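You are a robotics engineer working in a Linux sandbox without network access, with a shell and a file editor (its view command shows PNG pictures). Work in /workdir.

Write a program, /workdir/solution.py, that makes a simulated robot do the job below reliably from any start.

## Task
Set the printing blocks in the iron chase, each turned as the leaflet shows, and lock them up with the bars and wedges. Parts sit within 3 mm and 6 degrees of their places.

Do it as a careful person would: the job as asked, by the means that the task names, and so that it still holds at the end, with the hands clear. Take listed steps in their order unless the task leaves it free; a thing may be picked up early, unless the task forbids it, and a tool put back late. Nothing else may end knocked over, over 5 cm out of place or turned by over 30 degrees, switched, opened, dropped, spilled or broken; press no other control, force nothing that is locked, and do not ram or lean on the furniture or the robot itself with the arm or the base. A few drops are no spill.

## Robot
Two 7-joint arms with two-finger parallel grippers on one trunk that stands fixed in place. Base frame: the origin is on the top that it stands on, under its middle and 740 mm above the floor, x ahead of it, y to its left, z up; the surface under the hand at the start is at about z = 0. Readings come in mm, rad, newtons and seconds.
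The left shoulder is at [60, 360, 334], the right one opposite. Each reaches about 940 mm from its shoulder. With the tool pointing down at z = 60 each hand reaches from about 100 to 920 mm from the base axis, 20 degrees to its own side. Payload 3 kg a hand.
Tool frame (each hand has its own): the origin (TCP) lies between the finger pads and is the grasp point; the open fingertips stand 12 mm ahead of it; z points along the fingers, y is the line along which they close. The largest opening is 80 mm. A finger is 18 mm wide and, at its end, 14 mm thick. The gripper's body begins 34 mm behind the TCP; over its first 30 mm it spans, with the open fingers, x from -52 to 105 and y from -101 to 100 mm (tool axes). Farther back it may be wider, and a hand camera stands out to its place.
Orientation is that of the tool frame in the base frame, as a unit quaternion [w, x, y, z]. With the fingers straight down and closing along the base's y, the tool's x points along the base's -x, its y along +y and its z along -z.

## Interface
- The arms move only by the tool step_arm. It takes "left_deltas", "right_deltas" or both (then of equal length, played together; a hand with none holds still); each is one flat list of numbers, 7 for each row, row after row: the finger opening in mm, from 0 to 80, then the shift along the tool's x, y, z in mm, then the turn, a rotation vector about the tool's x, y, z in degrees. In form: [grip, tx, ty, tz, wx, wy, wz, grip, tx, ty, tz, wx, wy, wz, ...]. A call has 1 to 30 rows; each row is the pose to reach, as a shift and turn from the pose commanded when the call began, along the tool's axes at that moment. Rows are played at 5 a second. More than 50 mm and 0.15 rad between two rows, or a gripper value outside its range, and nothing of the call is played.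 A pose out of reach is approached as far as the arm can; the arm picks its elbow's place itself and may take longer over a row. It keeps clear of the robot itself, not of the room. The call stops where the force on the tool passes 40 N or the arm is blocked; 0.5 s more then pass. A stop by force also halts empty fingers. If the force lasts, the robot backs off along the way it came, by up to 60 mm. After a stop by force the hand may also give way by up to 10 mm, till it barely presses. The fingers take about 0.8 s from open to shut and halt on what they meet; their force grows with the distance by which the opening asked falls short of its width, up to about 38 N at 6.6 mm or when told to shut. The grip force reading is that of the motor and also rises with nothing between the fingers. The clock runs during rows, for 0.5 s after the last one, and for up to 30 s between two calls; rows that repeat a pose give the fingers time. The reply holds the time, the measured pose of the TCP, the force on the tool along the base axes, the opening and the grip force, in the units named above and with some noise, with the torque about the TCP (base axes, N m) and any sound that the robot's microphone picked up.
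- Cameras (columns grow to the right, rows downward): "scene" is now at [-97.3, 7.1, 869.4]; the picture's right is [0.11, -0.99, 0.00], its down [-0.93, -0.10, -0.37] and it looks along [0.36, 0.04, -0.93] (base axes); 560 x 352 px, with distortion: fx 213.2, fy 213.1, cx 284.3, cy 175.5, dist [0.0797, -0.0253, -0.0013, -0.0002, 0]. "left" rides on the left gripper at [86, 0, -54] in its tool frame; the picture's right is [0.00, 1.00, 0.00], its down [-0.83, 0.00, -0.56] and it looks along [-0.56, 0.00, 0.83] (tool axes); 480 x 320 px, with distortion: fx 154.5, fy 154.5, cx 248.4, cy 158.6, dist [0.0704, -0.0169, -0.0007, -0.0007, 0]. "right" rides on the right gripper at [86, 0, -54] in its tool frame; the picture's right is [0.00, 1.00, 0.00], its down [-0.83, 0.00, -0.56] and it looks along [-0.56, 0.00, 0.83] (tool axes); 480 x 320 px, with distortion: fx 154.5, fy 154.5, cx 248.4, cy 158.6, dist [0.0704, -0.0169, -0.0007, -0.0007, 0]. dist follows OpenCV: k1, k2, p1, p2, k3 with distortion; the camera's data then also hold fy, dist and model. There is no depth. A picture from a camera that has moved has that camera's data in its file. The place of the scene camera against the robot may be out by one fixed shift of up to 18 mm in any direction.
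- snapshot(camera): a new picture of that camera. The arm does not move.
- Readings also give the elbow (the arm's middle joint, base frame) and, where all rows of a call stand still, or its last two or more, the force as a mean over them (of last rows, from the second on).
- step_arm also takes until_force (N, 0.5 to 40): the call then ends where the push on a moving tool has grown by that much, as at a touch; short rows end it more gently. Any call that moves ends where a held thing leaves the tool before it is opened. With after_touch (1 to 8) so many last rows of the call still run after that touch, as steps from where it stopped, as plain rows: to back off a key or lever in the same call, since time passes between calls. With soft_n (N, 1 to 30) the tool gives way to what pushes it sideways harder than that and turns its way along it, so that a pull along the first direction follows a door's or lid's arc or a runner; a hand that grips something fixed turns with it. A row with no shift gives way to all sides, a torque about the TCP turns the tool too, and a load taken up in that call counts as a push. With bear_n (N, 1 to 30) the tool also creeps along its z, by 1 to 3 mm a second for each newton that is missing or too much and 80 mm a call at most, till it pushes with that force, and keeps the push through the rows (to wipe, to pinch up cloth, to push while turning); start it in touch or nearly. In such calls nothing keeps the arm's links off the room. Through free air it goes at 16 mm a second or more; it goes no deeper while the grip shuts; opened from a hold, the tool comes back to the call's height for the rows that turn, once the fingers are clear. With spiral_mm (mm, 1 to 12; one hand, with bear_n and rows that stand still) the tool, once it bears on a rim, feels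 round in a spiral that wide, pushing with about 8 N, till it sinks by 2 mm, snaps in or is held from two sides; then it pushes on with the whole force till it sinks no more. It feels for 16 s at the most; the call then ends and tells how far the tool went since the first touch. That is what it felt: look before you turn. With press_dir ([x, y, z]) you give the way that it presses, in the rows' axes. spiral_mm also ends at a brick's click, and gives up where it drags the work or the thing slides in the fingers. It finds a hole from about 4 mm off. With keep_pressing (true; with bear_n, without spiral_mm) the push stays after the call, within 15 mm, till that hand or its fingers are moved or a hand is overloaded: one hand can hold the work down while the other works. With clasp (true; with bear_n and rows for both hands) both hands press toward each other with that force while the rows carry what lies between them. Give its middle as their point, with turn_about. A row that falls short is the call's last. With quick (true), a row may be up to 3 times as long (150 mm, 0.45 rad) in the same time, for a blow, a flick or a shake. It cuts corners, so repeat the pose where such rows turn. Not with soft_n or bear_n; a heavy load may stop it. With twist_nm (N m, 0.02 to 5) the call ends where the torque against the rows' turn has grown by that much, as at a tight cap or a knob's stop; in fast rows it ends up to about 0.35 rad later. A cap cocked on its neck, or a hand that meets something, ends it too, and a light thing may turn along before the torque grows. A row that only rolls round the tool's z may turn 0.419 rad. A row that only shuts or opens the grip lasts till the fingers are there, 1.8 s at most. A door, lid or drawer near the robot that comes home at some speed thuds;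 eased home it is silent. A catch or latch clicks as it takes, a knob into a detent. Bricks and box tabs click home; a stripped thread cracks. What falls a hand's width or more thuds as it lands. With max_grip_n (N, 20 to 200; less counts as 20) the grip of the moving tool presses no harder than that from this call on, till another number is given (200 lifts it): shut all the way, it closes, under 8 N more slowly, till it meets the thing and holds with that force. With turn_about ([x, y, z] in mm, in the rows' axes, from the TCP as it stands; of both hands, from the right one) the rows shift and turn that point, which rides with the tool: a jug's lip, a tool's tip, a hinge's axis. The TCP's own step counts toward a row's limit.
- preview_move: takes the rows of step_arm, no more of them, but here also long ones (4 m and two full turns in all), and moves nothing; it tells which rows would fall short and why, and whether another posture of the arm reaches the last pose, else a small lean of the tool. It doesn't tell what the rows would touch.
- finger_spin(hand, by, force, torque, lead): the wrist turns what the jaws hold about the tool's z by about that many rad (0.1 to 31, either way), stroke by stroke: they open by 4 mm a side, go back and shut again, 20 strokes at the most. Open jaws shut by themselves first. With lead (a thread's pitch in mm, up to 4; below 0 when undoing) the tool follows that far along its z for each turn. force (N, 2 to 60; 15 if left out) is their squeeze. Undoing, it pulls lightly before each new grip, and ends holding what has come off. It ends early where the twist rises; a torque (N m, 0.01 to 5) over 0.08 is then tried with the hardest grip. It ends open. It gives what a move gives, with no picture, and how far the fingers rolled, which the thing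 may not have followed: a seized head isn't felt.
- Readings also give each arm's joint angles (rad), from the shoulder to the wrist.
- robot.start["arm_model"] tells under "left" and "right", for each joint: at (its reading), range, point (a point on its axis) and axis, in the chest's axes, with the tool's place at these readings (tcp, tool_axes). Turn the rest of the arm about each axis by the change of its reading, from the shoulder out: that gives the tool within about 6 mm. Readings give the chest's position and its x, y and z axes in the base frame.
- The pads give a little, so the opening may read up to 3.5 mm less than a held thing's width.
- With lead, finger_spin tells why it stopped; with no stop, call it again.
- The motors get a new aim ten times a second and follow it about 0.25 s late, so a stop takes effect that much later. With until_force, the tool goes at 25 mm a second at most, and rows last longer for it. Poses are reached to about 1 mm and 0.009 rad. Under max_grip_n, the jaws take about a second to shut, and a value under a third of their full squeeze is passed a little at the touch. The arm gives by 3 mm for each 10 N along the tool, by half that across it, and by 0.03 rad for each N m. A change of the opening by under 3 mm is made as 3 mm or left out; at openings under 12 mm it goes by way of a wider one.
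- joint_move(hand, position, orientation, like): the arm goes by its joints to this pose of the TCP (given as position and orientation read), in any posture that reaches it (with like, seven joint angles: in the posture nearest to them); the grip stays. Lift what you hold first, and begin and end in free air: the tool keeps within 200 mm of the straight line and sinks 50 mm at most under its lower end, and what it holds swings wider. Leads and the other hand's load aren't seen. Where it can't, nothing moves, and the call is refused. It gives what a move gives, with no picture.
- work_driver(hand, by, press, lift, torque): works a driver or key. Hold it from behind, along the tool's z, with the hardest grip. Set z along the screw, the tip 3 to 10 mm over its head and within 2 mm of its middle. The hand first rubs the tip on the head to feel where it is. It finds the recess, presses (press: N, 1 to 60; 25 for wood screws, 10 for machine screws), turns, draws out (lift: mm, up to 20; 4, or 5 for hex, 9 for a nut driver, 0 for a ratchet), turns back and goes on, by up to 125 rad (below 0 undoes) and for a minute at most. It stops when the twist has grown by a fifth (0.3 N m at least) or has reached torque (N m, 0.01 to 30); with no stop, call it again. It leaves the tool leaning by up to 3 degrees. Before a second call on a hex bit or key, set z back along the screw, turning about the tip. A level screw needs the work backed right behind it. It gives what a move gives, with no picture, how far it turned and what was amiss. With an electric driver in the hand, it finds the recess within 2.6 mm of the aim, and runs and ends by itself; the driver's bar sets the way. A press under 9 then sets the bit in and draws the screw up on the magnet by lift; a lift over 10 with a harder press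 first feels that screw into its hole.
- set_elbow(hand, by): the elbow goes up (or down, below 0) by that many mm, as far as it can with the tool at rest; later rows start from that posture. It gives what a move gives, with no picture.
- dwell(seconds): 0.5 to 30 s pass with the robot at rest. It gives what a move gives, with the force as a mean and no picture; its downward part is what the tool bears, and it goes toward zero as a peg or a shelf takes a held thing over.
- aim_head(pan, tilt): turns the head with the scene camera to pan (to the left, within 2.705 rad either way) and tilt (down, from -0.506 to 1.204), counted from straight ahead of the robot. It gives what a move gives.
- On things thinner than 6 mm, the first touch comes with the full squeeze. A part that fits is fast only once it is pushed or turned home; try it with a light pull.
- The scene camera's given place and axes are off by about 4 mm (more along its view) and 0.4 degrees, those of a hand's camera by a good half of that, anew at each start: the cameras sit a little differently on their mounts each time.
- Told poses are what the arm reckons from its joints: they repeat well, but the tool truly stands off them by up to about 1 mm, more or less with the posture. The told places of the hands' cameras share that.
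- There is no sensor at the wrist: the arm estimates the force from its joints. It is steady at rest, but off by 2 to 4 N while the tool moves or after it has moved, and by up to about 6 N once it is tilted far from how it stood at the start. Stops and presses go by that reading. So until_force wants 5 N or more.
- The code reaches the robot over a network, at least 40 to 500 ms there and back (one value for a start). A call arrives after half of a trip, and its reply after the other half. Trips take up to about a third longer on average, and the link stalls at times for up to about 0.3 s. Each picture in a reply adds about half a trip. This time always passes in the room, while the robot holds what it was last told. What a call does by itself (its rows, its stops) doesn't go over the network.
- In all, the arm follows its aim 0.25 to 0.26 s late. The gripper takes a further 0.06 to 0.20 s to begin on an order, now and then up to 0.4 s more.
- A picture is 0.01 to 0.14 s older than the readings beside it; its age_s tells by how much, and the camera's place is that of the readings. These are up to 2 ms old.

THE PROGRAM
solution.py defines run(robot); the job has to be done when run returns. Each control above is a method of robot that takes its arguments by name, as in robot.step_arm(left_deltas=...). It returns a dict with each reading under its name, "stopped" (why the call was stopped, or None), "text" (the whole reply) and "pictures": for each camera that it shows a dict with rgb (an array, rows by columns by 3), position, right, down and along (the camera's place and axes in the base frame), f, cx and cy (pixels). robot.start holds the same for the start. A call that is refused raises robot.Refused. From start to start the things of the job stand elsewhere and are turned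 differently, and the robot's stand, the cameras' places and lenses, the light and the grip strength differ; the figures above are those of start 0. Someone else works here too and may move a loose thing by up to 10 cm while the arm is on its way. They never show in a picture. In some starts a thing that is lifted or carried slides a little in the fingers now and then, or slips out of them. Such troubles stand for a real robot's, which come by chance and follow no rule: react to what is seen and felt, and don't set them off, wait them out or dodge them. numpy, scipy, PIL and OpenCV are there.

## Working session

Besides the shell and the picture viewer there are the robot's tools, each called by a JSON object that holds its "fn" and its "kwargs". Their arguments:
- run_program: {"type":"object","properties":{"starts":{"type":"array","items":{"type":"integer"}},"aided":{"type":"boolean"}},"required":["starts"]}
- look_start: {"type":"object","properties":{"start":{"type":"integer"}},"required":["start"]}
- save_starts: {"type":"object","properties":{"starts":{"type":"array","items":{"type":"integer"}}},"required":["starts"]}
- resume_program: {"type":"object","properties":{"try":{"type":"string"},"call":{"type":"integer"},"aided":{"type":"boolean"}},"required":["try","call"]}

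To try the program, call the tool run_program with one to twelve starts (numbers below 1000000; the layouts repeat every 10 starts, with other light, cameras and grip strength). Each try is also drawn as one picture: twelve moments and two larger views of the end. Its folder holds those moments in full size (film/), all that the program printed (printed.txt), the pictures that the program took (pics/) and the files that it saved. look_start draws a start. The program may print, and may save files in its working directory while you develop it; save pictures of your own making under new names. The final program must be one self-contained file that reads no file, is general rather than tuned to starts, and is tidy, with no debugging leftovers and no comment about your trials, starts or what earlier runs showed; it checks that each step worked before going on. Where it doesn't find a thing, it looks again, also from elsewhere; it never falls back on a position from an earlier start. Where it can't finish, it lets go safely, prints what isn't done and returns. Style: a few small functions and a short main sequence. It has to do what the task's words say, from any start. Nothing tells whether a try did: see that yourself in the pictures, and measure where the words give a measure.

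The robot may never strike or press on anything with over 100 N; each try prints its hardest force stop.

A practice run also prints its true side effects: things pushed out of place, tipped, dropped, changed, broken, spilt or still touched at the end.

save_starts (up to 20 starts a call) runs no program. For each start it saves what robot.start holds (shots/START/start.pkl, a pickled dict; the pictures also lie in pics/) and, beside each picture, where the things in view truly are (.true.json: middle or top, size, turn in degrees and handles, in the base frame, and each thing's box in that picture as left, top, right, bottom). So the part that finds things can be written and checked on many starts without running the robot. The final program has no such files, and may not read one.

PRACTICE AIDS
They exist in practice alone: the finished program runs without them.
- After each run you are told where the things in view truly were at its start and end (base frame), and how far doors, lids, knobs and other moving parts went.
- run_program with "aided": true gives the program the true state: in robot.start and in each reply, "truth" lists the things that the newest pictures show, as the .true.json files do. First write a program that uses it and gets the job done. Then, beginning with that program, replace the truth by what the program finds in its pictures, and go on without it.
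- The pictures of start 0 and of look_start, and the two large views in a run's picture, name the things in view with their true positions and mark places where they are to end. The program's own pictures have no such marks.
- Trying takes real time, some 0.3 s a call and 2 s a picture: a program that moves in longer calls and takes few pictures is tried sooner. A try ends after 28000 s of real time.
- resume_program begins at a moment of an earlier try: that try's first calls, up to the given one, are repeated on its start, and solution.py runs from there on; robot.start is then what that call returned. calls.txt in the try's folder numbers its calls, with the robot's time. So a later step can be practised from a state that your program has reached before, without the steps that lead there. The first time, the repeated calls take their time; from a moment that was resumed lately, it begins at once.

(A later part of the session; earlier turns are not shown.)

{"fn": "run_program", "kwargs": {"starts": [10,2,5,6,8,9]}}

```text
start 10: the program ran to its end; ended at 962 s after 554 calls; force stops 1, the hardest at 41 N; side effects: none; picture: runs/025_start10/film.png
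truly, at the start (base frame, mm): green leaf block middle [407.0, 393.0, 14.0], turned -132.0 degrees; red petal block middle [497.0, -308.0, 14.0], turned -100.0 degrees; red petal block middle [24.0, 199.0, 14.0], turned -13.0 degrees; green leaf block middle [120.0, -73.0, 14.0], turned 20.0 degrees; purple ring block middle [203.0, -173.0, 14.0], turned 117.0 degrees; red petal block middle [103.0, 154.0, 14.0], turned 142.0 degrees; red petal block middle [251.0, -264.0, 14.0], turned -37.0 degrees; blue wave block middle [336.0, 561.0, 14.0], turned -88.0 degrees; blue wave block middle [453.0, -142.0, 14.0], turned 13.0 degrees; blue wave block middle [232.0, -57.0, 14.0], turned 17.0 degrees; blue wave block middle [218.0, 369.0, 14.0], turned -4.0 degrees; short locking bar middle [303.0, -157.0, 7.0], turned -133.0 degrees; long locking bar middle [355.0, 470.0, 7.0], turned 174.0 degrees; brown wedge middle [403.0, 298.0, 13.0], turned 17.0 degrees; brown wedge middle [457.0, 105.0, 13.0], turned 99.0 degrees; brown wedge middle [128.0, -259.0, 13.0], turned -157.0 degrees
truly, at the end (base frame, mm): green leaf block middle [371.0, 228.0, 20.0], turned -180.0 degrees; red petal block middle [371.0, 183.0, 20.0], turned -90.0 degrees; red petal block middle [326.0, 138.0, 20.0], turned 90.0 degrees; green leaf block middle [371.0, 93.0, 20.0], turned 0.0 degrees; purple ring block middle [326.0, 228.0, 20.0], turned 90.0 degrees; red petal block middle [326.0, 183.0, 20.0], turned 0.0 degrees; red petal block middle [371.0, 138.0, 20.0], turned -180.0 degrees; purple ring block middle [326.0, 93.0, 20.0], turned -90.0 degrees; blue wave block middle [281.0, 138.0, 20.0], turned -90.0 degrees; blue wave block middle [281.0, 228.0, 20.0], turned -90.0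 degrees; blue wave block middle [281.0, 183.0, 20.0], turned -90.0 degrees; blue wave block middle [281.0, 93.0, 20.0], turned -90.0 degrees; short locking bar middle [325.0, 63.0, 13.0], turned -180.0 degrees; long locking bar middle [252.0, 139.0, 13.0], turned -90.0 degrees; brown wedge middle [229.0, 114.0, 19.0], turned 90.0 degrees; brown wedge middle [229.0, 205.0, 19.0], turned 90.0 degrees
 2.40
  off [ 5.6 19.6 -0.2]
  bear [-0.3 -0.1 -0.5 -0.  -0.2  0. ] None [-3.2  1.5  6.3]
  shove [-0.3  0.  -1.9 -0.  -0.2  0.3] None [ 0.8 -2.5 -0.7]
  look short bar [ 5.1 -0.   0.3] rating 1.85
  home [ 5.1 -0.4  0.3]
Carry left long bar [355.2 469.5] -> [375.  349.5   7. ] tilt 0 t 727.9
  look long bar [-2.  -1.  -0.1] rating 2.46
  lower [-0.2  0.  -0.1  0.2 -0.  -0. ] None
  grip 13.1 27.8
  lower [-0.3  0.4 -0.1 -0.5 -0.1 -0.2] None
Carry right long bar [375.  349.5] -> [232.3 139.8  19.3] tilt 0 t 753.0
  look long bar [3.7 0.6 0.3] rating 2.30
  lower [ 0.9  1.4 -0.8 -0.   0.2 -0.2] None
  grip 12.9 27.8
Trying again: a long bar slipped out of the fingers.
Carry right long bar [366.6 350.9] -> [232.3 139.8  19.3] tilt 0 t 773.6
  look long bar [ 1.2 -1.4 -0.1] rating 2.20
  lower [ 0.3 -0.3  0.1  0.1 -0.   0.3] None
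  grip 13.1 27.9
  lower [-0.2  0.1 -0.2 -0.2  0.1 -0.2] None
  wall at 2.590475552107371 stopped in row 1 [-0.7  1.3 -1.7]
  lower [ 0.8  1.1 -0.1 -0.1 -0.2 -0. ] None
  look long bar [-1.  -2.   0.5] rating 2.35
  off [  0.8 -20.5   0.5]
  bear [ 0.1 -0.4 -0.   0.  -0.1 -0.2] None [-1.5 -2.8  6.9]
  shove [-0.9 -0.3 -0.5  0.1 -0.1  0.1] None [-2.9  0.3  0.8]
  look long bar [ 0.9 -1.8  0.3] rating 1.76
  home [ 0.9 -0.8  0.3]
inspect petal [-0.  0.  0.] 0.00
inspect leaf [0. 0. 0.] 0.00
inspect short bar [2.  1.2 0.3] 2.11
Carry right wedge [457.5 104.5] -> [228.  204.8  18.5] tilt 0 t 831.0
  look wedge [0.4 1.  0.2] rating 1.86
  lower [-0.3 -0.5 -0.2 -0.   0.  -0.2] None
  grip 29.2 27.7
  lower [-0.7  0.3 -0.2 -0.3  0.1  0.1] None
  bear [-0.3 -0.3 -0.1 -0.2  0.   0. ] None [-3.3 -9.9 19.5]
Carry right wedge [401.6 297.8] -> [227.7 114.2  18.5] tilt 0 t 860.4
  look wedge [-0.6  0.2  1. ] rating 1.41
  lower [ 0.3 -0.3 -0.   0.1 -0.1 -0.1] None
  grip 29.2 27.2
  lower [ 1.   0.1 -0.7  0.2  0.2  0. ] None
  bear [ 0.3 -0.3 -0.1  0.2  0.1 -0.1] None [-4.6 -6.  24.6]
Carry right wedge [ 126.6 -258.9] -> [ 130.  -175.5   12.5] tilt 53 t 891.5
  look wedge [-0.8 -1.1 -0.4] rating 1.53
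  lower [-0.8 -0.3  0.6  0.2 -0.4 -0.3] None
  grip 29.2 28.4
  lower [ 0.2 -0.5  0.1  0.2  0.3  0.4] None
Carry left wedge [ 130.  -175.5] -> [325.8  39.8  18.5] tilt 0 t 916.1
  look wedge [-1.7  1.2  0.4] rating 1.46
  lower [-0.5 -1.   0.   0.1 -0.1 -0.2] None
  grip 29.2 28.3
  lower [-0.5  0.  -0.5  0.2 -0.1 -0.1] None
  bear [-0.8  1.  -0.2 -0.2 -0.1  0. ] None [-1.6  5.5 23.7]
inspect petal [0. 0. 0.] 0.00
inspect short bar [0.3 0.4 1.5] 0.00

start 2: the program ran to its end; ended at 1023 s after 484 calls; force stops 1, the hardest at 51 N; side effects: none; picture: runs/025_start2/film.png
truly, at the start (base frame, mm): green leaf block middle [454.0, -47.0, 14.0], turned 128.0 degrees; red petal block middle [224.0, -284.0, 14.0], turned -80.0 degrees; red petal block middle [159.0, 22.0, 14.0], turned 150.0 degrees; green leaf block middle [337.0, -168.0, 14.0], turned -103.0 degrees; purple ring block middle [152.0, -97.0, 14.0], turned -151.0 degrees; red petal block middle [240.0, 334.0, 14.0], turned -105.0 degrees; red petal block middle [77.0, -178.0, 14.0], turned 32.0 degrees; purple ring block middle [192.0, 141.0, 14.0], turned 121.0 degrees; blue wave block middle [-2.0, 205.0, 14.0], turned -144.0 degrees; blue wave block middle [203.0, -202.0, 14.0], turned 170.0 degrees; blue wave block middle [279.0, -360.0, 14.0], turned -105.0 degrees; blue wave block middle [223.0, 447.0, 14.0], turned 69.0 degrees; short locking bar middle [467.0, -194.0, 7.0], turned -99.0 degrees; long locking bar middle [399.0, 291.0, 7.0], turned 72.0 degrees; brown wedge middle [424.0, -480.0, 13.0], turned -8.0 degrees; brown wedge middle [306.0, -244.0, 13.0], turned 14.0 degrees
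truly, at the end (base frame, mm): green leaf block middle [372.0, -57.0, 20.0], turned 90.0 degrees; red petal block middle [371.0, 33.0, 20.0], turned -90.0 degrees; red petal block middle [327.0, -12.0, 20.0], turned 90.0 degrees; green leaf block middle [371.0, 78.0, 20.0], turned -90.0 degrees; purple ring block middle [327.0, -57.0, 20.0], turned -90.0 degrees; red petal block middle [372.0, -12.0, 20.0], turned -180.0 degrees; red petal block middle [326.0, 33.0, 20.0], turned 0.0 degrees; purple ring block middle [326.0, 78.0, 20.0], turned 90.0 degrees; blue wave block middle [282.0, -57.0, 20.0], turned -90.0 degrees; blue wave block middle [281.0, 78.0, 20.0], turned -90.0 degrees; blue wave block middle [281.0, 33.0, 20.0], turned -90.0 degrees; blue wave block middle [282.0, -12.0, 20.0], turned -90.0 degrees; short locking bar middle [326.0, -87.0, 13.0], turned 180.0 degrees; long locking bar middle [252.0, -10.0, 13.0], turned 90.0 degrees; brown wedge middle [230.0, 55.0, 19.0], turned 90.0 degrees; brown wedge middle [230.0, -36.0, 19.0], turned 0.0 degrees
.   0.3] stopped in row 7 [-1.2  0.3 -0.7]
  look wave [-2.5 -2.   0.6] rating 1.40
  home [-1.1 -0.4  0.3]
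inspect petal [ 0.  0. -0.] 0.00
Carry left short bar [ 466.9 -197.1] -> [ 445.  -219.4    7. ] tilt 0 t 739.4
  look short bar [ 2.5  0.  -0.9] rating 2.32
  lower [ 0.1  0.4  0.4  0.1  0.1 -0.1] None
  grip 12.9 39.0
  lower [ 0.  -0.2 -0.2  0.2  0.  -0.2] None
Carry left short bar [ 445.  -219.4] -> [ 320.4 -105.4   19.3] tilt 0 t 764.8
  look short bar [-1.7  0.4  0.1] rating 2.13
  lower [-0.6 -0.1  0.3 -0.3 -0.  -0. ] None
  grip 12.9 38.6
  lower [-0.5  0.1 -0.6 -0.3  0.   0.2] None
  look short bar [ 2.9 -0.   0.2] rating 2.40
  off [ -3.1 -18.5   0.2]
  bear [ 0.5 -0.1 -0.4 -0.   0.3  0. ] None [-2.   0.3  4. ]
  shove [-0.5  0.  -1.3  0.1 -0.1 -0.1] None [-1.  -4.2 -1.8]
  look short bar [-3.4 -0.4  0.2] rating 1.78
  home [-3.4  0.1  0.2]
Carry right long bar [399.4 291.1] -> [233.8  -9.3  19.3] tilt 0 t 806.0
  look long bar [0.1 0.4 0.4] rating 2.47
  lower [-0.2  0.4 -0.1 -0.   0.  -0.1] None
  grip 12.9 38.8
  lower [ 0.5 -0.5 -0.5 -0.1  0.3 -0.2] None
  wall at 0.6925437358063178 stopped in row 8 [ 0.8 -1.9 -0.2]
  lower [ 0.4 -0.2  0.2  0.5  0.2  0.2] None
  look long bar [ 0.  -0.6 -0.5] rating 2.40
  off [-0.1 17.9 -0.5]
  bear [ 0.   0.1 -0.1 -0.  -0.1  0.3] None [-0.7 -1.3  6.7]
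  shove [ 0.2  0.5 -0.2  0.2 -0.  -0.4] None [-8.  -0.8  2.1]
  look long bar [-0.4 -0.3  0.3] rating 1.89
  home [-0.4 -0.1  0.3]
inspect petal [ 0.  0. -0.] 0.00
inspect short bar [ 0.  0. -0.] 0.00
Carry right wedge [ 423.3 -478. ] -> [229.4  55.8  18.5] tilt 0 t 877.1
  look wedge [-1.2 -0.3  0.6] rating 1.80
  lower [0.1 0.2 0.6 0.  0.2 0.1] None
  grip 29.2 39.1
  lower [-1.2  0.6 -0.3 -0.  -0.1 -0.2] None
  bear [-0.1 -0.5 -0.   0.1 -0.   0.3] stopped in row 6 [-1.1 -1.1  0.5]
Carry left wedge [ 306.5 -244. ] -> [229.1 -35.8  18.5] tilt 0 t 922.0
  look wedge [-0.5  0.8  1. ] rating 1.60
  lower [-0.8  0.3 -0.2  0.  -0.3 -0.1] None
  grip 29.2 39.2
  lower [-0.3  0.  -0.1  0.   0.3 -0.3] None
  bear [ 0.4  0.5 -0.1  0.   0.   0.1] None [-2.4  5.9 20.1]
Carry right wedge [ 385.3 -407. ] -> [ 326.  -109.2   18.5] tilt 0 t 962.0
  look wedge [-0.5 -0.8  1.2] rating 1.65
  lower [-0.2 -0.   0.3 -0.1 -0.   0.2] None
  grip 29.2 38.9
  lower [-0.1  0.2  0.1 -0.  -0.2  0.2] None
  bear [-0.4 -0.8 -0.1  0.   0.   0. ] stopped in row 6 [-2.8 -1.5  6.7]
inspect petal [ 0.  0. -0.] 0.00
inspect short bar [ 0.  0. -0.] 0.00
inspect wedge [-0.5 -2.7  1.9] 1.44

start 5: the program ran to its end; ended at 1536 s after 938 calls; force stops 1, the hardest at 40 N; side effects: none; picture: runs/025_start5/film.png
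truly, at the start (base frame, mm): green leaf block middle [161.0, 81.0, 14.0], turned -95.0 degrees; red petal block middle [300.0, -409.0, 14.0], turned 180.0 degrees; red petal block middle [194.0, 248.0, 14.0], turned 173.0 degrees; green leaf block middle [444.0, -224.0, 14.0], turned -5.0 degrees; purple ring block middle [228.0, -264.0, 14.0], turned 88.0 degrees; red petal block middle [442.0, -106.0, 14.0], turned 116.0 degrees; red petal block middle [458.0, -550.0, 14.0], turned 88.0 degrees; purple ring block middle [319.0, 78.0, 14.0], turned -19.0 degrees; blue wave block middle [359.0, 367.0, 14.0], turned -19.0 degrees; blue wave block middle [205.0, -531.0, 14.0], turned 81.0 degrees; blue wave block middle [70.0, -142.0, 14.0], turned -172.0 degrees; blue wave block middle [239.0, 116.0, 14.0], turned 52.0 degrees; short locking bar middle [362.0, -302.0, 7.0], turned 115.0 degrees; long locking bar middle [455.0, 54.0, 7.0], turned -93.0 degrees; brown wedge middle [417.0, -465.0, 13.0], turned -20.0 degrees; brown wedge middle [96.0, -205.0, 13.0], turned 5.0 degrees
truly, at the end (base frame, mm): green leaf block middle [372.0, -157.0, 20.0], turned -180.0 degrees; red petal block middle [327.0, -112.0, 20.0], turned 90.0 degrees; red petal block middle [327.0, -67.0, 20.0], turned 0.0 degrees; green leaf block middle [372.0, -22.0, 20.0], turned 0.0 degrees; purple ring block middle [327.0, -157.0, 20.0], turned 90.0 degrees; red petal block middle [372.0, -112.0, 20.0], turned -180.0 degrees; red petal block middle [372.0, -67.0, 20.0], turned -90.0 degrees; purple ring block middle [327.0, -22.0, 20.0], turned 0.0 degrees; blue wave block middle [282.0, -67.0, 20.0], turned -90.0 degrees; blue wave block middle [282.0, -157.0, 20.0], turned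 -90.0 degrees; blue wave block middle [281.0, -112.0, 20.0], turned -90.0 degrees; blue wave block middle [282.0, -22.0, 20.0], turned -90.0 degrees; short locking bar middle [326.0, -187.0, 13.0], turned -180.0 degrees; long locking bar middle [252.0, -110.0, 13.0], turned 90.0 degrees; brown wedge middle [229.0, -45.0, 19.0], turned 90.0 degrees; brown wedge middle [327.0, -209.0, 19.0], turned -90.0 degrees
.5]
  shove [ -1.3   0.4 -23.5  -0.1  -0.1   0.1] None [-0.6  3.   0.1]
  look short bar [ 0.7  1.6 -0.3] rating 1.99
  off [ 0.7  0.3 -0.3]
  bear [  0.7   0.3 -13.1   0.2  -0.    0.2] None [-0.7  4.2 10.1]
  shove [ -1.3  -0.5 -23.5   0.   -0.2  -0.1] None [-0.2  1.1 -0.6]
  look short bar [0.6 1.3 0. ] rating 2.01
Trying again: the short bar does not go home.
  look short bar [-0.5  0.7  0.1] rating 2.03
  off [0.2 0.7 0.1]
  bear [  1.2  -0.4 -13.2  -0.    0.2  -0.3] None [ 1.1  3.3 11.3]
  shove [ -1.5  -0.  -23.8  -0.    0.2  -0.4] None [ 0.1 -0.6 -1.2]
  look short bar [0.6 1.8 0.2] rating 2.08
  off [0.6 0.3 0.2]
  bear [  0.6  -0.4 -13.1   0.   -0.2  -0.1] None [-1.2  2.6 11.5]
  shove [ -1.7  -0.6 -23.9  -0.1   0.2   0.3] None [ 1.2 -0.7 -0.3]
  look short bar [ 0.7  2.2 -0.1] rating 1.96
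  off [ 0.7  0.5 -0.1]
  bear [  1.   -1.  -13.2   0.4   0.2   0.1] None [3.4 2.8 7.2]
  shove [ -1.6  -0.2 -23.9  -0.1   0.2  -0.3] None [ 0.1  1.6 -0.1]
  look short bar [ 0.5  1.7 -0.1] rating 2.07
Trying again: the short bar does not go home.
  look short bar [-0.   0.4 -0.5] rating 2.07
  off [ 0.4  0.5 -0.5]
  bear [  1.1  -0.7 -13.2   0.2  -0.1   0.1] None [-0.2  5.3 10. ]
  shove [ -1.6  -0.8 -23.7  -0.2   0.4   0.1] None [ 0.5 -0.2 -1.9]
  look short bar [0.4 1.7 0.2] rating 1.98
  off [0.4 0.1 0.2]
  bear [  0.6  -0.4 -13.    0.1  -0.1   0.4] None [-2.7  4.2 11.2]
  shove [ -0.8   0.5 -23.6   0.2   0.3   0.1] None [ 2.2  0.6 -2. ]
  look short bar [0.4 1.5 0.1] rating 1.95
  off [0.4 0.7 0.1]
  bear [  1.1   0.1 -13.5   0.2   0.4  -0.2] None [-0.7  3.8  9. ]
  shove [ -1.2  -0.  -24.4   0.2  -0.2   0.3] None [1.1 1.3 0.7]
  look short bar [0.4 1.2 0.1] rating 2.07
Trying again: the short bar does not go home.
  look short bar [-0.3  0.3  0. ] rating 2.03
  off [0.1 0.3 0.1]
  bear [  0.3  -0.4 -12.9   0.2   0.   -0.2] None [ 0.6  4.5 11.1]
  shove [ -2.6  -0.5 -23.5  -0.    0.   -0.2] None [ 3.4  1.2 -2.7]
  look short bar [ 0.6  2.8 -0.2] rating 1.98
  off [ 0.6  0.2 -0.2]
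  bear [  0.6  -0.7 -13.1   0.1   0.1   0. ] None [1.4 4.7 9.9]
  shove [ -1.3   0.3 -23.1   0.    0.    0.3] None [ 1.   0.6 -1.3]
  look short bar [ 0.8  1.6 -0.2] rating 1.97
  off [ 0.8  0.4 -0.2]
  bear [  0.9  -0.3 -13.2   0.1   0.1   0. ] None [-0.4  4.8 10.5]
  shove [ -1.1  -0.  -23.7   0.   -0.2  -0.2] None [1.4 0.2 0.4]
  look short bar [0.3 1.2 0. ] rating 2.06
Trying again: the short bar does not go home.
Not done: a short bar could not be set. Still to set: short bar.

start 6: the program ran to its end; ended at 995 s after 516 calls; force stops 3, the hardest at 40 N; side effects: none; picture: runs/025_start6/film.png
truly, at the start (base frame, mm): green leaf block middle [448.0, 90.0, 14.0], turned -120.0 degrees; red petal block middle [165.0, -128.0, 14.0], turned -16.0 degrees; red petal block middle [104.0, 198.0, 14.0], turned -110.0 degrees; green leaf block middle [435.0, -6.0, 14.0], turned -2.0 degrees; purple ring block middle [210.0, -343.0, 14.0], turned -98.0 degrees; red petal block middle [192.0, 389.0, 14.0], turned 64.0 degrees; red petal block middle [38.0, -185.0, 14.0], turned -99.0 degrees; purple ring block middle [201.0, 264.0, 14.0], turned 148.0 degrees; blue wave block middle [151.0, 20.0, 14.0], turned 119.0 degrees; blue wave block middle [170.0, -248.0, 14.0], turned -55.0 degrees; blue wave block middle [366.0, -169.0, 14.0], turned 77.0 degrees; blue wave block middle [273.0, 356.0, 14.0], turned 155.0 degrees; short locking bar middle [448.0, -433.0, 7.0], turned -71.0 degrees; long locking bar middle [423.0, 278.0, 7.0], turned 60.0 degrees; brown wedge middle [402.0, -289.0, 13.0], turned -97.0 degrees; brown wedge middle [230.0, -164.0, 13.0], turned 159.0 degrees
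truly, at the end (base frame, mm): green leaf block middle [372.0, -57.0, 20.0], turned -180.0 degrees; red petal block middle [371.0, 33.0, 20.0], turned -90.0 degrees; red petal block middle [372.0, -12.0, 20.0], turned -180.0 degrees; green leaf block middle [371.0, 78.0, 20.0], turned 0.0 degrees; purple ring block middle [327.0, -57.0, 20.0], turned -90.0 degrees; red petal block middle [327.0, -12.0, 20.0], turned 90.0 degrees; red petal block middle [326.0, 33.0, 20.0], turned 0.0 degrees; purple ring block middle [326.0, 78.0, 20.0], turned 90.0 degrees; blue wave block middle [282.0, -12.0, 20.0], turned -90.0 degrees; blue wave block middle [282.0, -57.0, 20.0], turned -90.0 degrees; blue wave block middle [281.0, 78.0, 20.0], turned -90.0 degrees; blue wave block middle [281.0, 33.0, 20.0], turned -90.0 degrees; short locking bar middle [326.0, -87.0, 13.0], turned 0.0 degrees; long locking bar middle [252.0, -10.0, 13.0], turned 90.0 degrees; brown wedge middle [228.0, 54.0, 19.0], turned 0.0 degrees; brown wedge middle [326.0, -109.0, 19.0], turned 180.0 degrees
-> [274.7 -74.9  20. ] tilt 0 t 712.3
  look wave [-1.  -0.   0.2] rating 1.41
  lower [ 0.5 -0.1  0.   0.1  0.   0.1] None
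  grip 44.1 27.9
  lower [ 0.5  0.3 -0.   0.   0.1 -0.2] None
  look wave [0.2 0.4 0.2] rating 1.41
  off [ -5.8 -18.1   0.2]
  bear [-0.6 -0.5  0.4  0.  -0.2  0.3] None [-1.8  2.7  5. ]
  draw [ 1.9 -2.5  0.2  0.2 -0.1  0.1] None [-5.  -4.3  7.5]
  look wave [-0.4  0.1 -0.1] rating 1.40
  home [-0.1 -0.3 -0.2]
inspect petal [-0.  0. -0.] 0.00
Carry right short bar [ 448.8 -435.1] -> [ 319.2 -106.2   19.3] tilt 0 t 759.1
  look short bar [0.4 1.  0.5] rating 1.88
  lower [-0.8  0.4 -0.  -0.   0.2 -0. ] None
  grip 13.3 28.4
  lower [-0.3 -0.3  0.3 -0.3 -0.3 -0. ] None
  look short bar [2.8 0.8 0.8] rating 2.26
  off [ 8.8 19.3  0.8]
  bear [-0.5 -0.7 -0.4  0.1  0.1 -0. ] None [-3.3 -1.7 10.5]
  shove [-1.2 -0.4 -0.2 -0.2 -0.1  0.1] None [-2.  -0.6  0. ]
  look short bar [ 6.7  1.1 -0.2] rating 1.75
  home [ 6.7 -0.1 -0.2]
Carry left long bar [423.8 278.8] -> [232.8  -9.3  19.3] tilt 0 t 804.8
  look long bar [-0.4  1.2  0.2] rating 2.16
  lower [ 0.7  0.   0.4 -0.2  0.1 -0.3] None
  grip 13.3 28.1
  lower [-0.6  0.6  0.1 -0.3 -0.5 -0.2] None
  wall at 1.5894113543621415 stopped in row 1 [ 0.8 -1.  -0.4]
  lower [-0.1  0.1  0.3 -0.2  0.3  0. ] None
  look long bar [-0.9 -0.9 -0.3] rating 2.40
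  off [-0.1 17.6 -0.3]
  bear [-0.2 -0.5  0.2 -0.2  0.1 -0.1] None [-1.6  2.   5.8]
  shove [-0.7  0.   0.1  0.1 -0.2  0.2] None [-4.3 -1.7  0.7]
  look long bar [-0.5  0.2 -0. ] rating 1.97
  home [-0.5 -0.4 -0. ]
inspect petal [-0.  0. -0.] 0.00
Carry right wedge [ 400.8 -289.2] -> [228.8  54.4  18.5] tilt 0 t 865.9
  look wedge [-0.5 -1.6 -0.8] rating 1.50
  lower [ 0.1  0.5 -0.6 -0.  -0.2 -0. ] None
  grip 29.3 28.0
  lower [-0.3 -0.1 -1.   0.1  0.1 -0.3] None
  bear [ 0.9 -0.7 -0.1  0.1 -0.  -0.2] None [-3.2 -7.7 22.1]
Carry left wedge [ 253.7 -234.1] -> [228.3 -34.9  18.5] tilt 0 t 906.2
  look wedge [0.9 1.3 0.2] rating 1.69
  lower [-0.1 -0.1 -0.2 -0.3  0.1  0.1] None
  grip 29.3 28.1
  lower [-0.9 -0.2 -0.5  0.1 -0.2  0.1] None
  bear [ 0.   0.4  0.3 -0.1  0.  -0.2] None [-3.5  7.6 21.8]
Carry left wedge [ 227.7 -164.8] -> [ 325.  -109.2   18.5] tilt 0 t 944.0
  look wedge [-0.7 -0.9  0.2] rating 1.83
  lower [-0.1  0.6  0.3  0.1  0.1 -0.3] None
  grip 29.3 28.1
  lower [-0.4  0.6 -1.4 -0.5  0.  -0.3] None
  bear [-0.8  0.5  0.4 -0.2  0.   0. ] None [-1.8  5.3 19. ]
inspect petal [-0.  0. -0.] 0.00
inspect short bar [-0.2  1.   0. ] 0.00

start 8: the program ran to its end; ended at 994 s after 588 calls; force stops 1, the hardest at 40 N; side effects: none; picture: runs/025_start8/film.png
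truly, at the start (base frame, mm): green leaf block middle [312.0, 390.0, 14.0], turned 39.0 degrees; red petal block middle [303.0, -163.0, 14.0], turned -65.0 degrees; red petal block middle [150.0, 117.0, 14.0], turned 163.0 degrees; green leaf block middle [264.0, -286.0, 14.0], turned -48.0 degrees; purple ring block middle [164.0, -74.0, 14.0], turned -23.0 degrees; red petal block middle [267.0, 604.0, 14.0], turned -162.0 degrees; red petal block middle [441.0, -8.0, 14.0], turned 101.0 degrees; purple ring block middle [203.0, 439.0, 14.0], turned 179.0 degrees; blue wave block middle [428.0, 380.0, 14.0], turned 83.0 degrees; blue wave block middle [437.0, -150.0, 14.0], turned 89.0 degrees; blue wave block middle [455.0, 94.0, 14.0], turned -106.0 degrees; blue wave block middle [463.0, 477.0, 14.0], turned 122.0 degrees; short locking bar middle [521.0, -235.0, 7.0], turned 174.0 degrees; long locking bar middle [374.0, 454.0, 7.0], turned -90.0 degrees; brown wedge middle [440.0, 239.0, 13.0], turned -7.0 degrees; brown wedge middle [63.0, -98.0, 13.0], turned 53.0 degrees
truly, at the end (base frame, mm): green leaf block middle [371.0, 143.0, 20.0], turned -90.0 degrees; red petal block middle [371.0, 188.0, 20.0], turned -180.0 degrees; red petal block middle [326.0, 233.0, 20.0], turned 0.0 degrees; green leaf block middle [371.0, 278.0, 20.0], turned 90.0 degrees; purple ring block middle [326.0, 278.0, 20.0], turned 0.0 degrees; red petal block middle [326.0, 188.0, 20.0], turned 90.0 degrees; red petal block middle [371.0, 233.0, 20.0], turned -90.0 degrees; purple ring block middle [326.0, 143.0, 20.0], turned -180.0 degrees; blue wave block middle [281.0, 143.0, 20.0], turned -90.0 degrees; blue wave block middle [281.0, 233.0, 20.0], turned -90.0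 degrees; blue wave block middle [281.0, 278.0, 20.0], turned -90.0 degrees; blue wave block middle [281.0, 188.0, 20.0], turned -90.0 degrees; short locking bar middle [326.0, 113.0, 13.0], turned 180.0 degrees; long locking bar middle [252.0, 190.0, 13.0], turned 90.0 degrees; brown wedge middle [230.0, 255.0, 19.0], turned 0.0 degrees; brown wedge middle [326.0, 90.0, 19.0], turned 90.0 degrees
29.9
  lower [-0.8 -0.3 -0.4  0.  -0.2 -0.4] None
  look short bar [-2.7  0.4  0.9] rating 2.23
  off [ 3.3 18.9  0.9]
  bear [ 0.3  0.2 -0.5 -0.2  0.2 -0. ] None [-2.7 -2.1  7.7]
  shove [-0.8  0.7 -0.4  0.1 -0.2  0.1] None [ 0.1 -4.1  0.4]
  look short bar [3.  0.4 0.2] rating 1.89
  home [ 3.  -0.4  0.2]
Carry right long bar [374.2 454.3] -> [445.  49.   7.] tilt 0 t 768.1
  look long bar [ 6.2 -0.1  0.4] rating 2.08
Trying again: there is no room to get at the long bar this way.
Carry left long bar [374.3 460.4] -> [445.  49.   7.] tilt 0 t 778.1
  look long bar [-5.5  0.9 -0.6] rating 2.27
  lower [-0.1  0.   0.4  0.2  0.   0.2] None
  grip 13.3 30.0
  lower [-0.3 -0.3 -0.3 -0.  -0.3  0.2] None
Carry right long bar [445.  49.] -> [234.  188.8  19.3] tilt 0 t 810.1
  look long bar [0.6 0.7 0.3] rating 1.86
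  lower [ 0.3 -0.1  0.1 -0.2 -0.   0.2] None
  grip 13.3 29.7
  lower [-0.7 -0.3  0.2  0.2 -0.1  0.1] None
  wall at 1.79473928929988 stopped in row 1 [0.4 0.5 0.2]
  lower [-0.9  0.4 -0.  -0.2 -0.   0. ] None
  look long bar [-1.8  1.2 -0.1] rating 2.12
  off [ -0.8 -17.3  -0.1]
  bear [ 0.3 -0.5 -0.6 -0.   0.2 -0. ] None [-1.7 -4.4 10. ]
  shove [ 0.2  0.5 -0.4 -0.   0.3 -0.1] None [-5.1 -0.3  1.2]
  look long bar [-0.6  0.1  0.4] rating 1.54
  home [-0.6 -0.1  0.4]
inspect petal [ 0.  0. -0.] 0.00
Carry right wedge [440.1 240. ] -> [229.3 253.8  18.5] tilt 0 t 861.4
  look wedge [0.6 1.7 0.7] rating 1.83
  lower [-0.4  0.   0.2  0.2 -0.1  0.2] None
  grip 29.1 29.6
  lower [-1.1 -1.1 -0.9  0.1 -0.1 -0.3] None
  bear [-0.3 -1.1 -0.4  0.2  0.  -0.2] None [-3.4 -6.  18. ]
Carry right wedge [ 395.1 -219.6] -> [229.6 163.2  18.5] tilt 0 t 894.0
  look wedge [ 1.  -0.5 -7.8] rating 1.59
  lower [ 0.3  0.1  0.4  0.4 -0.   0.2] None
  grip 29.1 30.2
  lower [-0.4 -0.8 -0.9  0.2  0.1 -0.2] None
  bear [-0.2 -0.2 -0.4  0.2  0.1 -0.2] None [-3.5 -6.  21.2]
Carry left wedge [ 61.6 -98.9] -> [ 130.  -126.    12.5] tilt 30 t 923.6
  look wedge [ 1.7 -0.8 -0.1] rating 1.50
  lower [ 0.1  0.   0.1  0.1 -0.1  0. ] None
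  grip 29.4 29.6
  lower [ 0.1  0.2  0.4  0.4 -0.3 -0.1] None
Carry left wedge [ 130. -126.] -> [325.   90.6  18.5] tilt 0 t 948.7
  look wedge [0.  0.1 0.3] rating 1.61
  lower [ 0.2 -0.1  0.2  0.1  0.2  0.1] None
  grip 29.1 30.2
  lower [-0.   0.7 -0.4 -0.3  0.   0.4] None
  bear [ 0.6  0.3 -0.1 -0.   0.  -0. ] stopped in row 6 [0.2 0.6 0.6]
inspect petal [ 0.  0. -0.] 0.00
inspect short bar [-0.  0. -0.] 0.00
inspect wedge [-0.2 -0.4 -4.9] 1.66

start 9: the program ran to its end; ended at 1097 s after 537 calls; force stops 2, the hardest at 40 N; side effects: none; picture: runs/025_start9/film.png
truly, at the start (base frame, mm): green leaf block middle [381.0, 424.0, 14.0], turned 148.0 degrees; red petal block middle [457.0, 230.0, 14.0], turned 106.0 degrees; green leaf block middle [380.0, -275.0, 14.0], turned 46.0 degrees; purple ring block middle [467.0, -161.0, 14.0], turned -179.0 degrees; red petal block middle [342.0, 666.0, 14.0], turned 171.0 degrees; red petal block middle [238.0, -90.0, 14.0], turned -6.0 degrees; purple ring block middle [464.0, 340.0, 14.0], turned 123.0 degrees; blue wave block middle [227.0, 371.0, 14.0], turned -139.0 degrees; blue wave block middle [253.0, 29.0, 14.0], turned 80.0 degrees; blue wave block middle [174.0, 63.0, 14.0], turned -73.0 degrees; short locking bar middle [400.0, -111.0, 7.0], turned -92.0 degrees; brown wedge middle [167.0, 244.0, 13.0], turned 24.0 degrees; brown wedge middle [326.0, -80.0, 13.0], turned -156.0 degrees; brown wedge middle [451.0, -229.0, 13.0], turned 73.0 degrees; layout card middle [619.0, -52.0, 115.0], turned -91.0 degrees; pattern leaflet middle [620.0, 390.0, 133.0], turned -90.0 degrees
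truly, at the end (base frame, mm): green leaf block middle [371.0, 143.0, 20.0], turned 90.0 degrees; red petal block middle [371.0, 233.0, 20.0], turned -90.0 degrees; red petal block middle [326.0, 188.0, 20.0], turned 90.0 degrees; green leaf block middle [371.0, 278.0, 20.0], turned 90.0 degrees; purple ring block middle [326.0, 278.0, 20.0], turned -180.0 degrees; red petal block middle [371.0, 188.0, 20.0], turned -180.0 degrees; red petal block middle [326.0, 233.0, 20.0], turned 0.0 degrees; purple ring block middle [326.0, 143.0, 20.0], turned 90.0 degrees; blue wave block middle [281.0, 188.0, 20.0], turned -90.0 degrees; blue wave block middle [281.0, 233.0, 20.0], turned -90.0 degrees; blue wave block middle [281.0, 278.0, 20.0], turned -90.0 degrees; blue wave block middle [281.0, 143.0, 20.0], turned -90.0 degrees; short locking bar middle [326.0, 113.0, 13.0], turned 0.0 degrees; long locking bar middle [252.0, 191.0, 13.0], turned 90.0 degrees; brown wedge middle [326.0, 90.0, 19.0], turned 0.0 degrees; brown wedge middle [228.0, 255.0, 19.0], turned -90.0 degrees
3.5 0.1 0.3]
Carry left long bar [202.6 632.3] -> [445.   50.9   7. ] tilt 0 t 793.8
  look long bar [-3.   0.6 -0. ] rating 2.08
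  lower [ 0.2 -0.3 -0.2  0.4  0.1 -0.1] None
  grip 12.9 35.9
  lower [ 0.7  0.3  0.1 -0.   0.  -0.1] None
Carry right long bar [445.   50.9] -> [232.6 190.9  19.3] tilt 0 t 832.1
  look long bar [1.5 0.4 0.3] rating 2.06
  lower [-0.2  0.7 -0.4  0.  -0.3  0.1] None
  grip 12.9 35.9
  lower [ 0.1  0.1  0.5 -0.   0.2  0.5] None
  wall at 1.0635326261716287 stopped in row 1 [ 1.3 -0.8  0.3]
  lower [-0.3  0.1  0.5  0.1  0.1  0.1] None
  look long bar [0.5 0.5 0.7] rating 2.26
  off [ 0.8 19.   0.7]
  bear [-0.2 -0.8 -0.3  0.3  0.  -0.1] None [ 0.3 -3.1  7.8]
  shove [-0.9  0.5 -1.2 -0.1  0.1  0.1] None [-2.8 -0.2  0.5]
  look long bar [ 0.8 -0.  -0.3] rating 1.76
  home [ 0.8 -0.9 -0.3]
inspect petal [-0.  0. -0.] 0.00
inspect short bar [ 0.  0. -0.] 0.00
Carry right wedge [325.  -78.8] -> [228.1 255.9  18.5] tilt 0 t 894.4
  look wedge [-0.1  0.1 -0.5] rating 1.77
  lower [ 0.7 -0.4 -0.4  0.1  0.1  0.2] None
  grip 29.3 36.2
  lower [-0.5  0.6 -0.   0.3  0.   0.1] None
  bear [ 0.   0.1 -0.2  0.2  0.   0.1] None [ -1.8 -10.8  18.9]
Carry right wedge [ 450.3 -228.1] -> [228.2 165.3  18.5] tilt 0 t 934.6
  look wedge [ 1.2 -0.1  0.6] rating 1.70
  lower [ 0.1 -0.2  0.4  0.3 -0.3 -0.1] None
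  grip 29.3 36.0
  lower [-0.3  0.4 -0.5  0.  -0.2 -0.1] stopped in row 4
  bear [-0.7 -0.2 -0.1  0.  -0.1 -0.1] None [-3.2 -9.8 20.8]
Drag right wedge [166.7 245.8] -> [132.  225.8  12.5] tilt 30 t 970.7
  look wedge [-0.2  0.9  0.9] rating 1.45
  lower [-0.3  0.2  0.3 -0.1  0.3 -0.1] None
  pinch 28.9 36.3
  look wedge [  6.6  -4.9 -21.8] rating 1.24
Carry right wedge [124.6 226.8] -> [130.  155.9  12.5] tilt 15 t 993.0
  look wedge [-0.3 -0.6 -9. ] rating 1.91
  lower [-0.5 -0.5  0.5 -0.2  0.   0.2] None
  grip 29.3 36.2
Trying again: a wedge slipped out of the fingers.
Carry right wedge [128.5 219.5] -> [130.  155.9  12.5] tilt 30 t 1015.1
  look wedge [-0.8 -2.1  1.3] rating 1.36
  lower [-0.3  0.8 -3.9  0.1 -0.1  0. ] None
  grip 28.9 36.4
  lower [-0.5 -0.1 -3.5  0.   0.  -0. ] stopped in row 4
Carry right wedge [130.  155.9] -> [325.2  91.2  18.5] tilt 0 t 1043.7
  look wedge [-1.   0.2 -0.2] rating 1.70
  lower [-0.  -0.5  0.   0.4  0.1 -0. ] None
  grip 29.3 35.9
  lower [-0.2 -0.7 -0.6 -0.3 -0.  -0.1] None
  bear [-0.8 -0.8 -0.3  0.1 -0.1 -0. ] None [-3.  -5.9 20.4]
inspect petal [-0.  0. -0.] 0.00
inspect short bar [ 0.  0. -0.] 0.00
```

```bash
cd /workdir; grep -n "inspect\|Trying" runs/025_start5/printed.txt | head -24 | tr -s ' '; for s in 10 2 6 8 9; do echo == $s; grep "Trying" runs/025_start$s/printed.txt; done; python -c "
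from PIL import Image; im=Image.open('runs/025_start9/film.png'); print(im.size)"
```

```text
48:Trying again: a leaf is not where it was.
157:inspect leaf [ 0. 0. -0.] 0.00
158:inspect wave [-2.1 -0.3 -0.2] 1.40
188:inspect leaf [ 0. 0. -0.] 0.00
189:inspect short bar [ 0. 0. -0.] 0.00
218:inspect petal [ 0. 0. -0.] 0.00
219:inspect leaf [ 0. 0. -0.] 0.00
220:inspect short bar [ 0. 0. -0.] 0.00
221:inspect short bar [ 0. 0. -0.] 0.00
222:inspect short bar [ 0. 0. -0.] 0.00
223:inspect short bar [ 0.4 0.1 -0.2] 0.00
224:inspect short bar [ 0. 0. -0.] 0.00
238:Trying again: the short bar does not go home.
252:Trying again: the short bar does not go home.
266:Trying again: the short bar does not go home.
280:Trying again: the short bar does not go home.
294:Trying again: a short bar is not where it was.
308:Trying again: the short bar does not go home.
322:Trying again: the short bar does not go home.
336:Trying again: the short bar does not go home.
350:Trying again: the short bar does not go home.
364:Trying again: the short bar does not go home.
378:Trying again: the short bar does not go home.
392:Trying again: the short bar does not go home.
== 10
Trying again: a petal slipped out of the fingers.
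Trying again: a ring slipped out of the fingers.
Trying again: a short bar is not where it was.
Trying again: a long bar slipped out of the fingers.
== 2
Trying again: a leaf slipped out of the fingers.
Trying again: a petal slipped out of the fingers.
Trying again: a wave slipped out of the fingers.
Trying again: the left arm finds no way.
Trying again: a wave slipped out of the fingers.
== 6
Trying again: a petal is not where it was.
== 8
Trying again: a leaf is not where it was.
Trying again: a wave slipped out of the fingers.
Trying again: a wave is not where it was.
Trying again: there is no room to get at the long bar this way.
== 9
Trying again: the left arm finds no way.
Trying again: a wedge slipped out of the fingers.
(1280, 1000)
```

View /workdir/runs/025_start9/film.png

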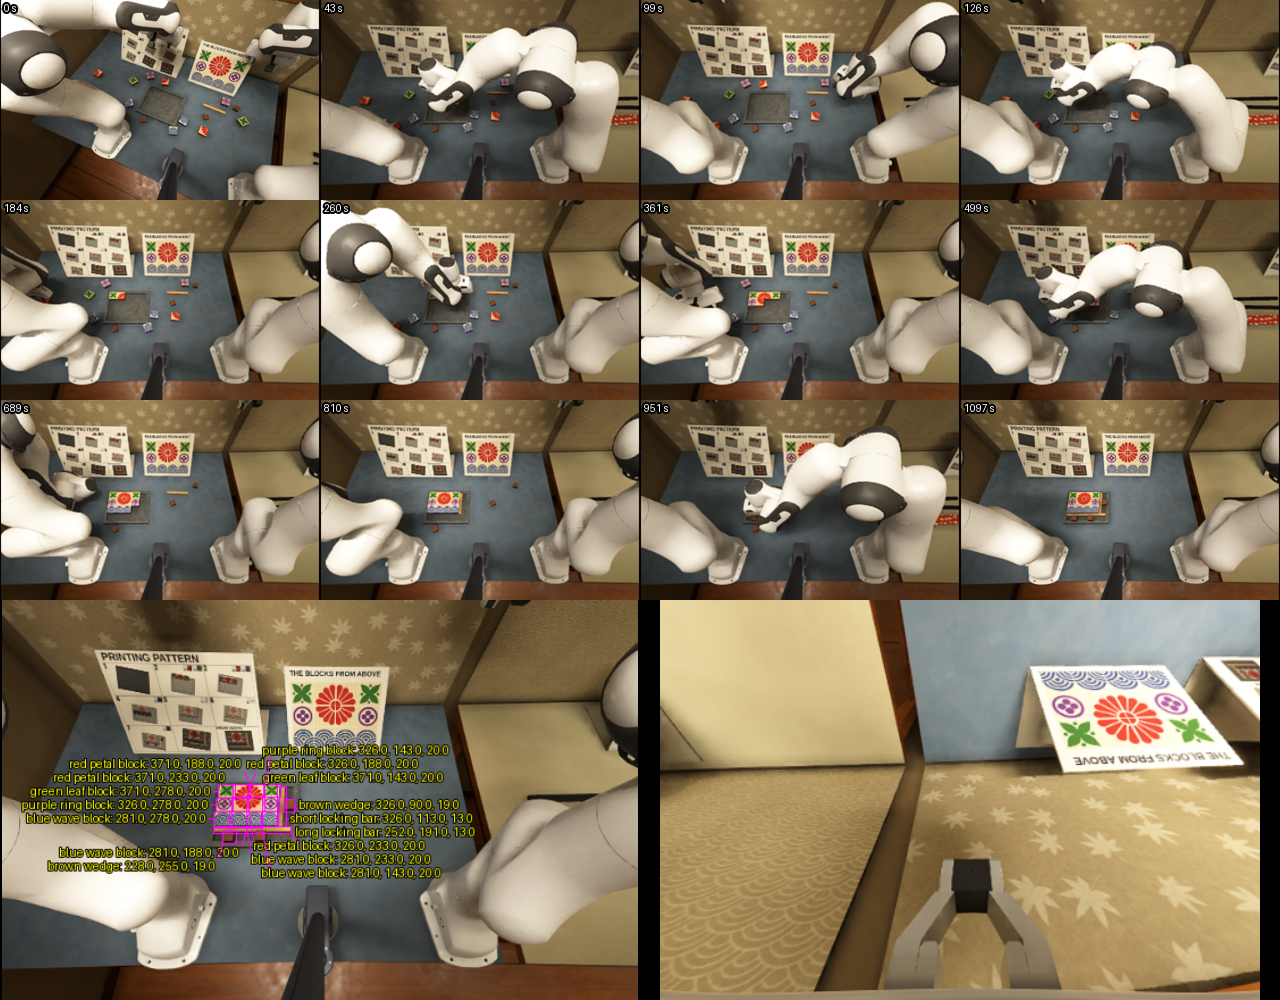

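```bash
cd /workdir; for s in 2 9; do grep -B5 -A4 "no way" runs/025_start$s/printed.txt | tr -s ' ' | cut -c1-120; echo; done; for s in 10 2 5 6 8 9; do echo == $s; grep "stopped" runs/025_start$s/printed.txt | grep -v "wall at" | tr -s ' ' | cut -c1-100; done
```

```text
 bear [ 0.2 -0.5 -0.2 -0.1 0.1 0.1] None [-1.4 -3.7 9.9]
 draw [-1.3 1.4 -0. -0.2 0. 0.1] None [-8.4 -6.1 10.6]
 look wave [-1.3 -1. 0.1] rating 1.38
 home [-0.4 -0.4 -0. ]
Carry left wave [ -2.4 204.9] -> [130. 165.6 14. ] tilt 45 t 643.4
Trying again: the left arm finds no way.
Carry left wave [ -2.4 204.9] -> [130. 165.6 14. ] tilt 45 t 650.8
 look wave [ 0.6 1. -1. ] rating 1.43
 lower [-0. 0.3 0.3 0.1 -0. -0.1] None
 grip 44.0 38.9

Carry left wave [ 65.1 488.8] -> [340. 575.9 14. ] tilt 53 t 622.5
 look wave [-1.8 1.9 -0.9] rating 1.42
 lower [-0.2 -0.3 0.1 -0.3 0. 0.1] None
 grip 44.1 35.8
 lower [-0. 0.5 -0.4 -0. -0.1 -0. ] None
Trying again: the left arm finds no way.
Carry left wave [ 64.3 491.3] -> [340. 575.9 14. ] tilt 53 t 663.8
 look wave [-0.7 -0.1 0.1] rating 1.41
 lower [-0. 0.3 -0.3 -0.1 -0.1 0.1] None
 grip 44.1 36.2

== 10
 draw [-1.7 2. -0.3 -0.2 0. 0.2] stopped in row 7 [-1.7 -0.7 4.5]
 lower [-0.1 0.9 -6. -0. -0.3 0.3] stopped in row 4
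 bear [-0.1 0.6 -1. -0.1 -0.2 -0.2] stopped in row 3 [ 0. 0. -1.1]
== 2
 draw [ 0.9 1. -0. 0. 0. 0. ] stopped in row 7 [ 0.1 -2.9 4.3]
 lower [-0.8 -0.6 -0.3 0.3 -0. -0.3] stopped in row 4
 lower [ 0.2 -0.5 -2.9 0.1 -0.1 -0.4] stopped in row 4
 draw [ 0.6 0.8 -0.2 -0.2 0. 0.3] stopped in row 7 [-1.2 0.3 -0.7]
 bear [-0.1 -0.5 -0. 0.1 -0. 0.3] stopped in row 6 [-1.1 -1.1 0.5]
 bear [-0.4 -0.8 -0.1 0. 0. 0. ] stopped in row 6 [-2.8 -1.5 6.7]
== 5
 lower [ 0.1 0. -0.7 0.5 -0.2 0.1] stopped in row 4
 bear [ 0.5 -0.7 -0.4 0.1 0.1 0. ] stopped in row 3 [-0.9 -2. 0.7]
 lower [-0.8 -0.1 -0.3 0. -0.3 0.4] stopped in row 4
 bear [-0.7 0.4 -0.2 0. -0.2 0.5] stopped in row 6 [-0.8 -0.8 1.3]
 lower [-0.1 0.4 -0.5 -0.1 0.1 0. ] stopped in row 4
== 6
 lower [ 0. -0.6 -6.1 -0.3 -0.1 -0. ] stopped in row 4
 draw [ 0.8 -1.2 -0.1 -0. -0.1 -0.2] stopped in row 7 [-1.3 0. 0.5]
 draw [-0.1 0.1 -0.1 0. 0. 0. ] stopped in row 7 [-0.7 -0.2 0.7]
 draw [-0.5 -1.1 -0.1 0.1 -0.1 0.1] stopped in row 7 [-1. -0.9 3.8]
 draw [-1.6 -2.2 -0.1 0. 0.2 0.3] stopped in row 3 [-0.2 0. 3.6]
 draw [-0.9 -0.6 -0.3 -0. -0.2 0. ] stopped in row 3 [-1.6 -0.1 0.9]
 lower [-0.1 -0.5 -0.1 -0.3 0.2 0.1] stopped in row 4
== 8
 lower [ 0.2 -0.7 -1. 0.3 -0.2 0.1] stopped in row 4
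 lower [ 0.7 -0.2 -4.7 -0.2 -0.1 0. ] stopped in row 4
 lower [ 0.9 0.5 -4.3 0. 0.2 -0.1] stopped in row 4
 bear [-0.2 -0.2 -0.8 0. 0.1 -0.1] stopped in row 3 [ 0. -0.3 0.5]
 bear [ 0.6 0.3 -0.1 -0. 0. -0. ] stopped in row 6 [0.2 0.6 0.6]
== 9
 lower [-0.7 0. -4.9 -0.2 0. 0.4] stopped in row 4
 draw [-2. 2. 0. -0.2 -0.2 -0.3] stopped in row 7 [-1.3 1.9 -3.1]
 lower [-0.8 -0.3 -0.6 0.2 0.1 0.2] stopped in row 4
 lower [ 0.8 0.3 -0.5 0.1 0.5 -0.5] stopped in row 4
 lower [-0. 0.4 -0.1 -0. 0.2 0.2] stopped in row 4
 lower [-0.3 0.4 -0.5 0. -0.2 -0.1] stopped in row 4
 lower [-0.5 -0.1 -3.5 0. 0. -0. ] stopped in row 4
```

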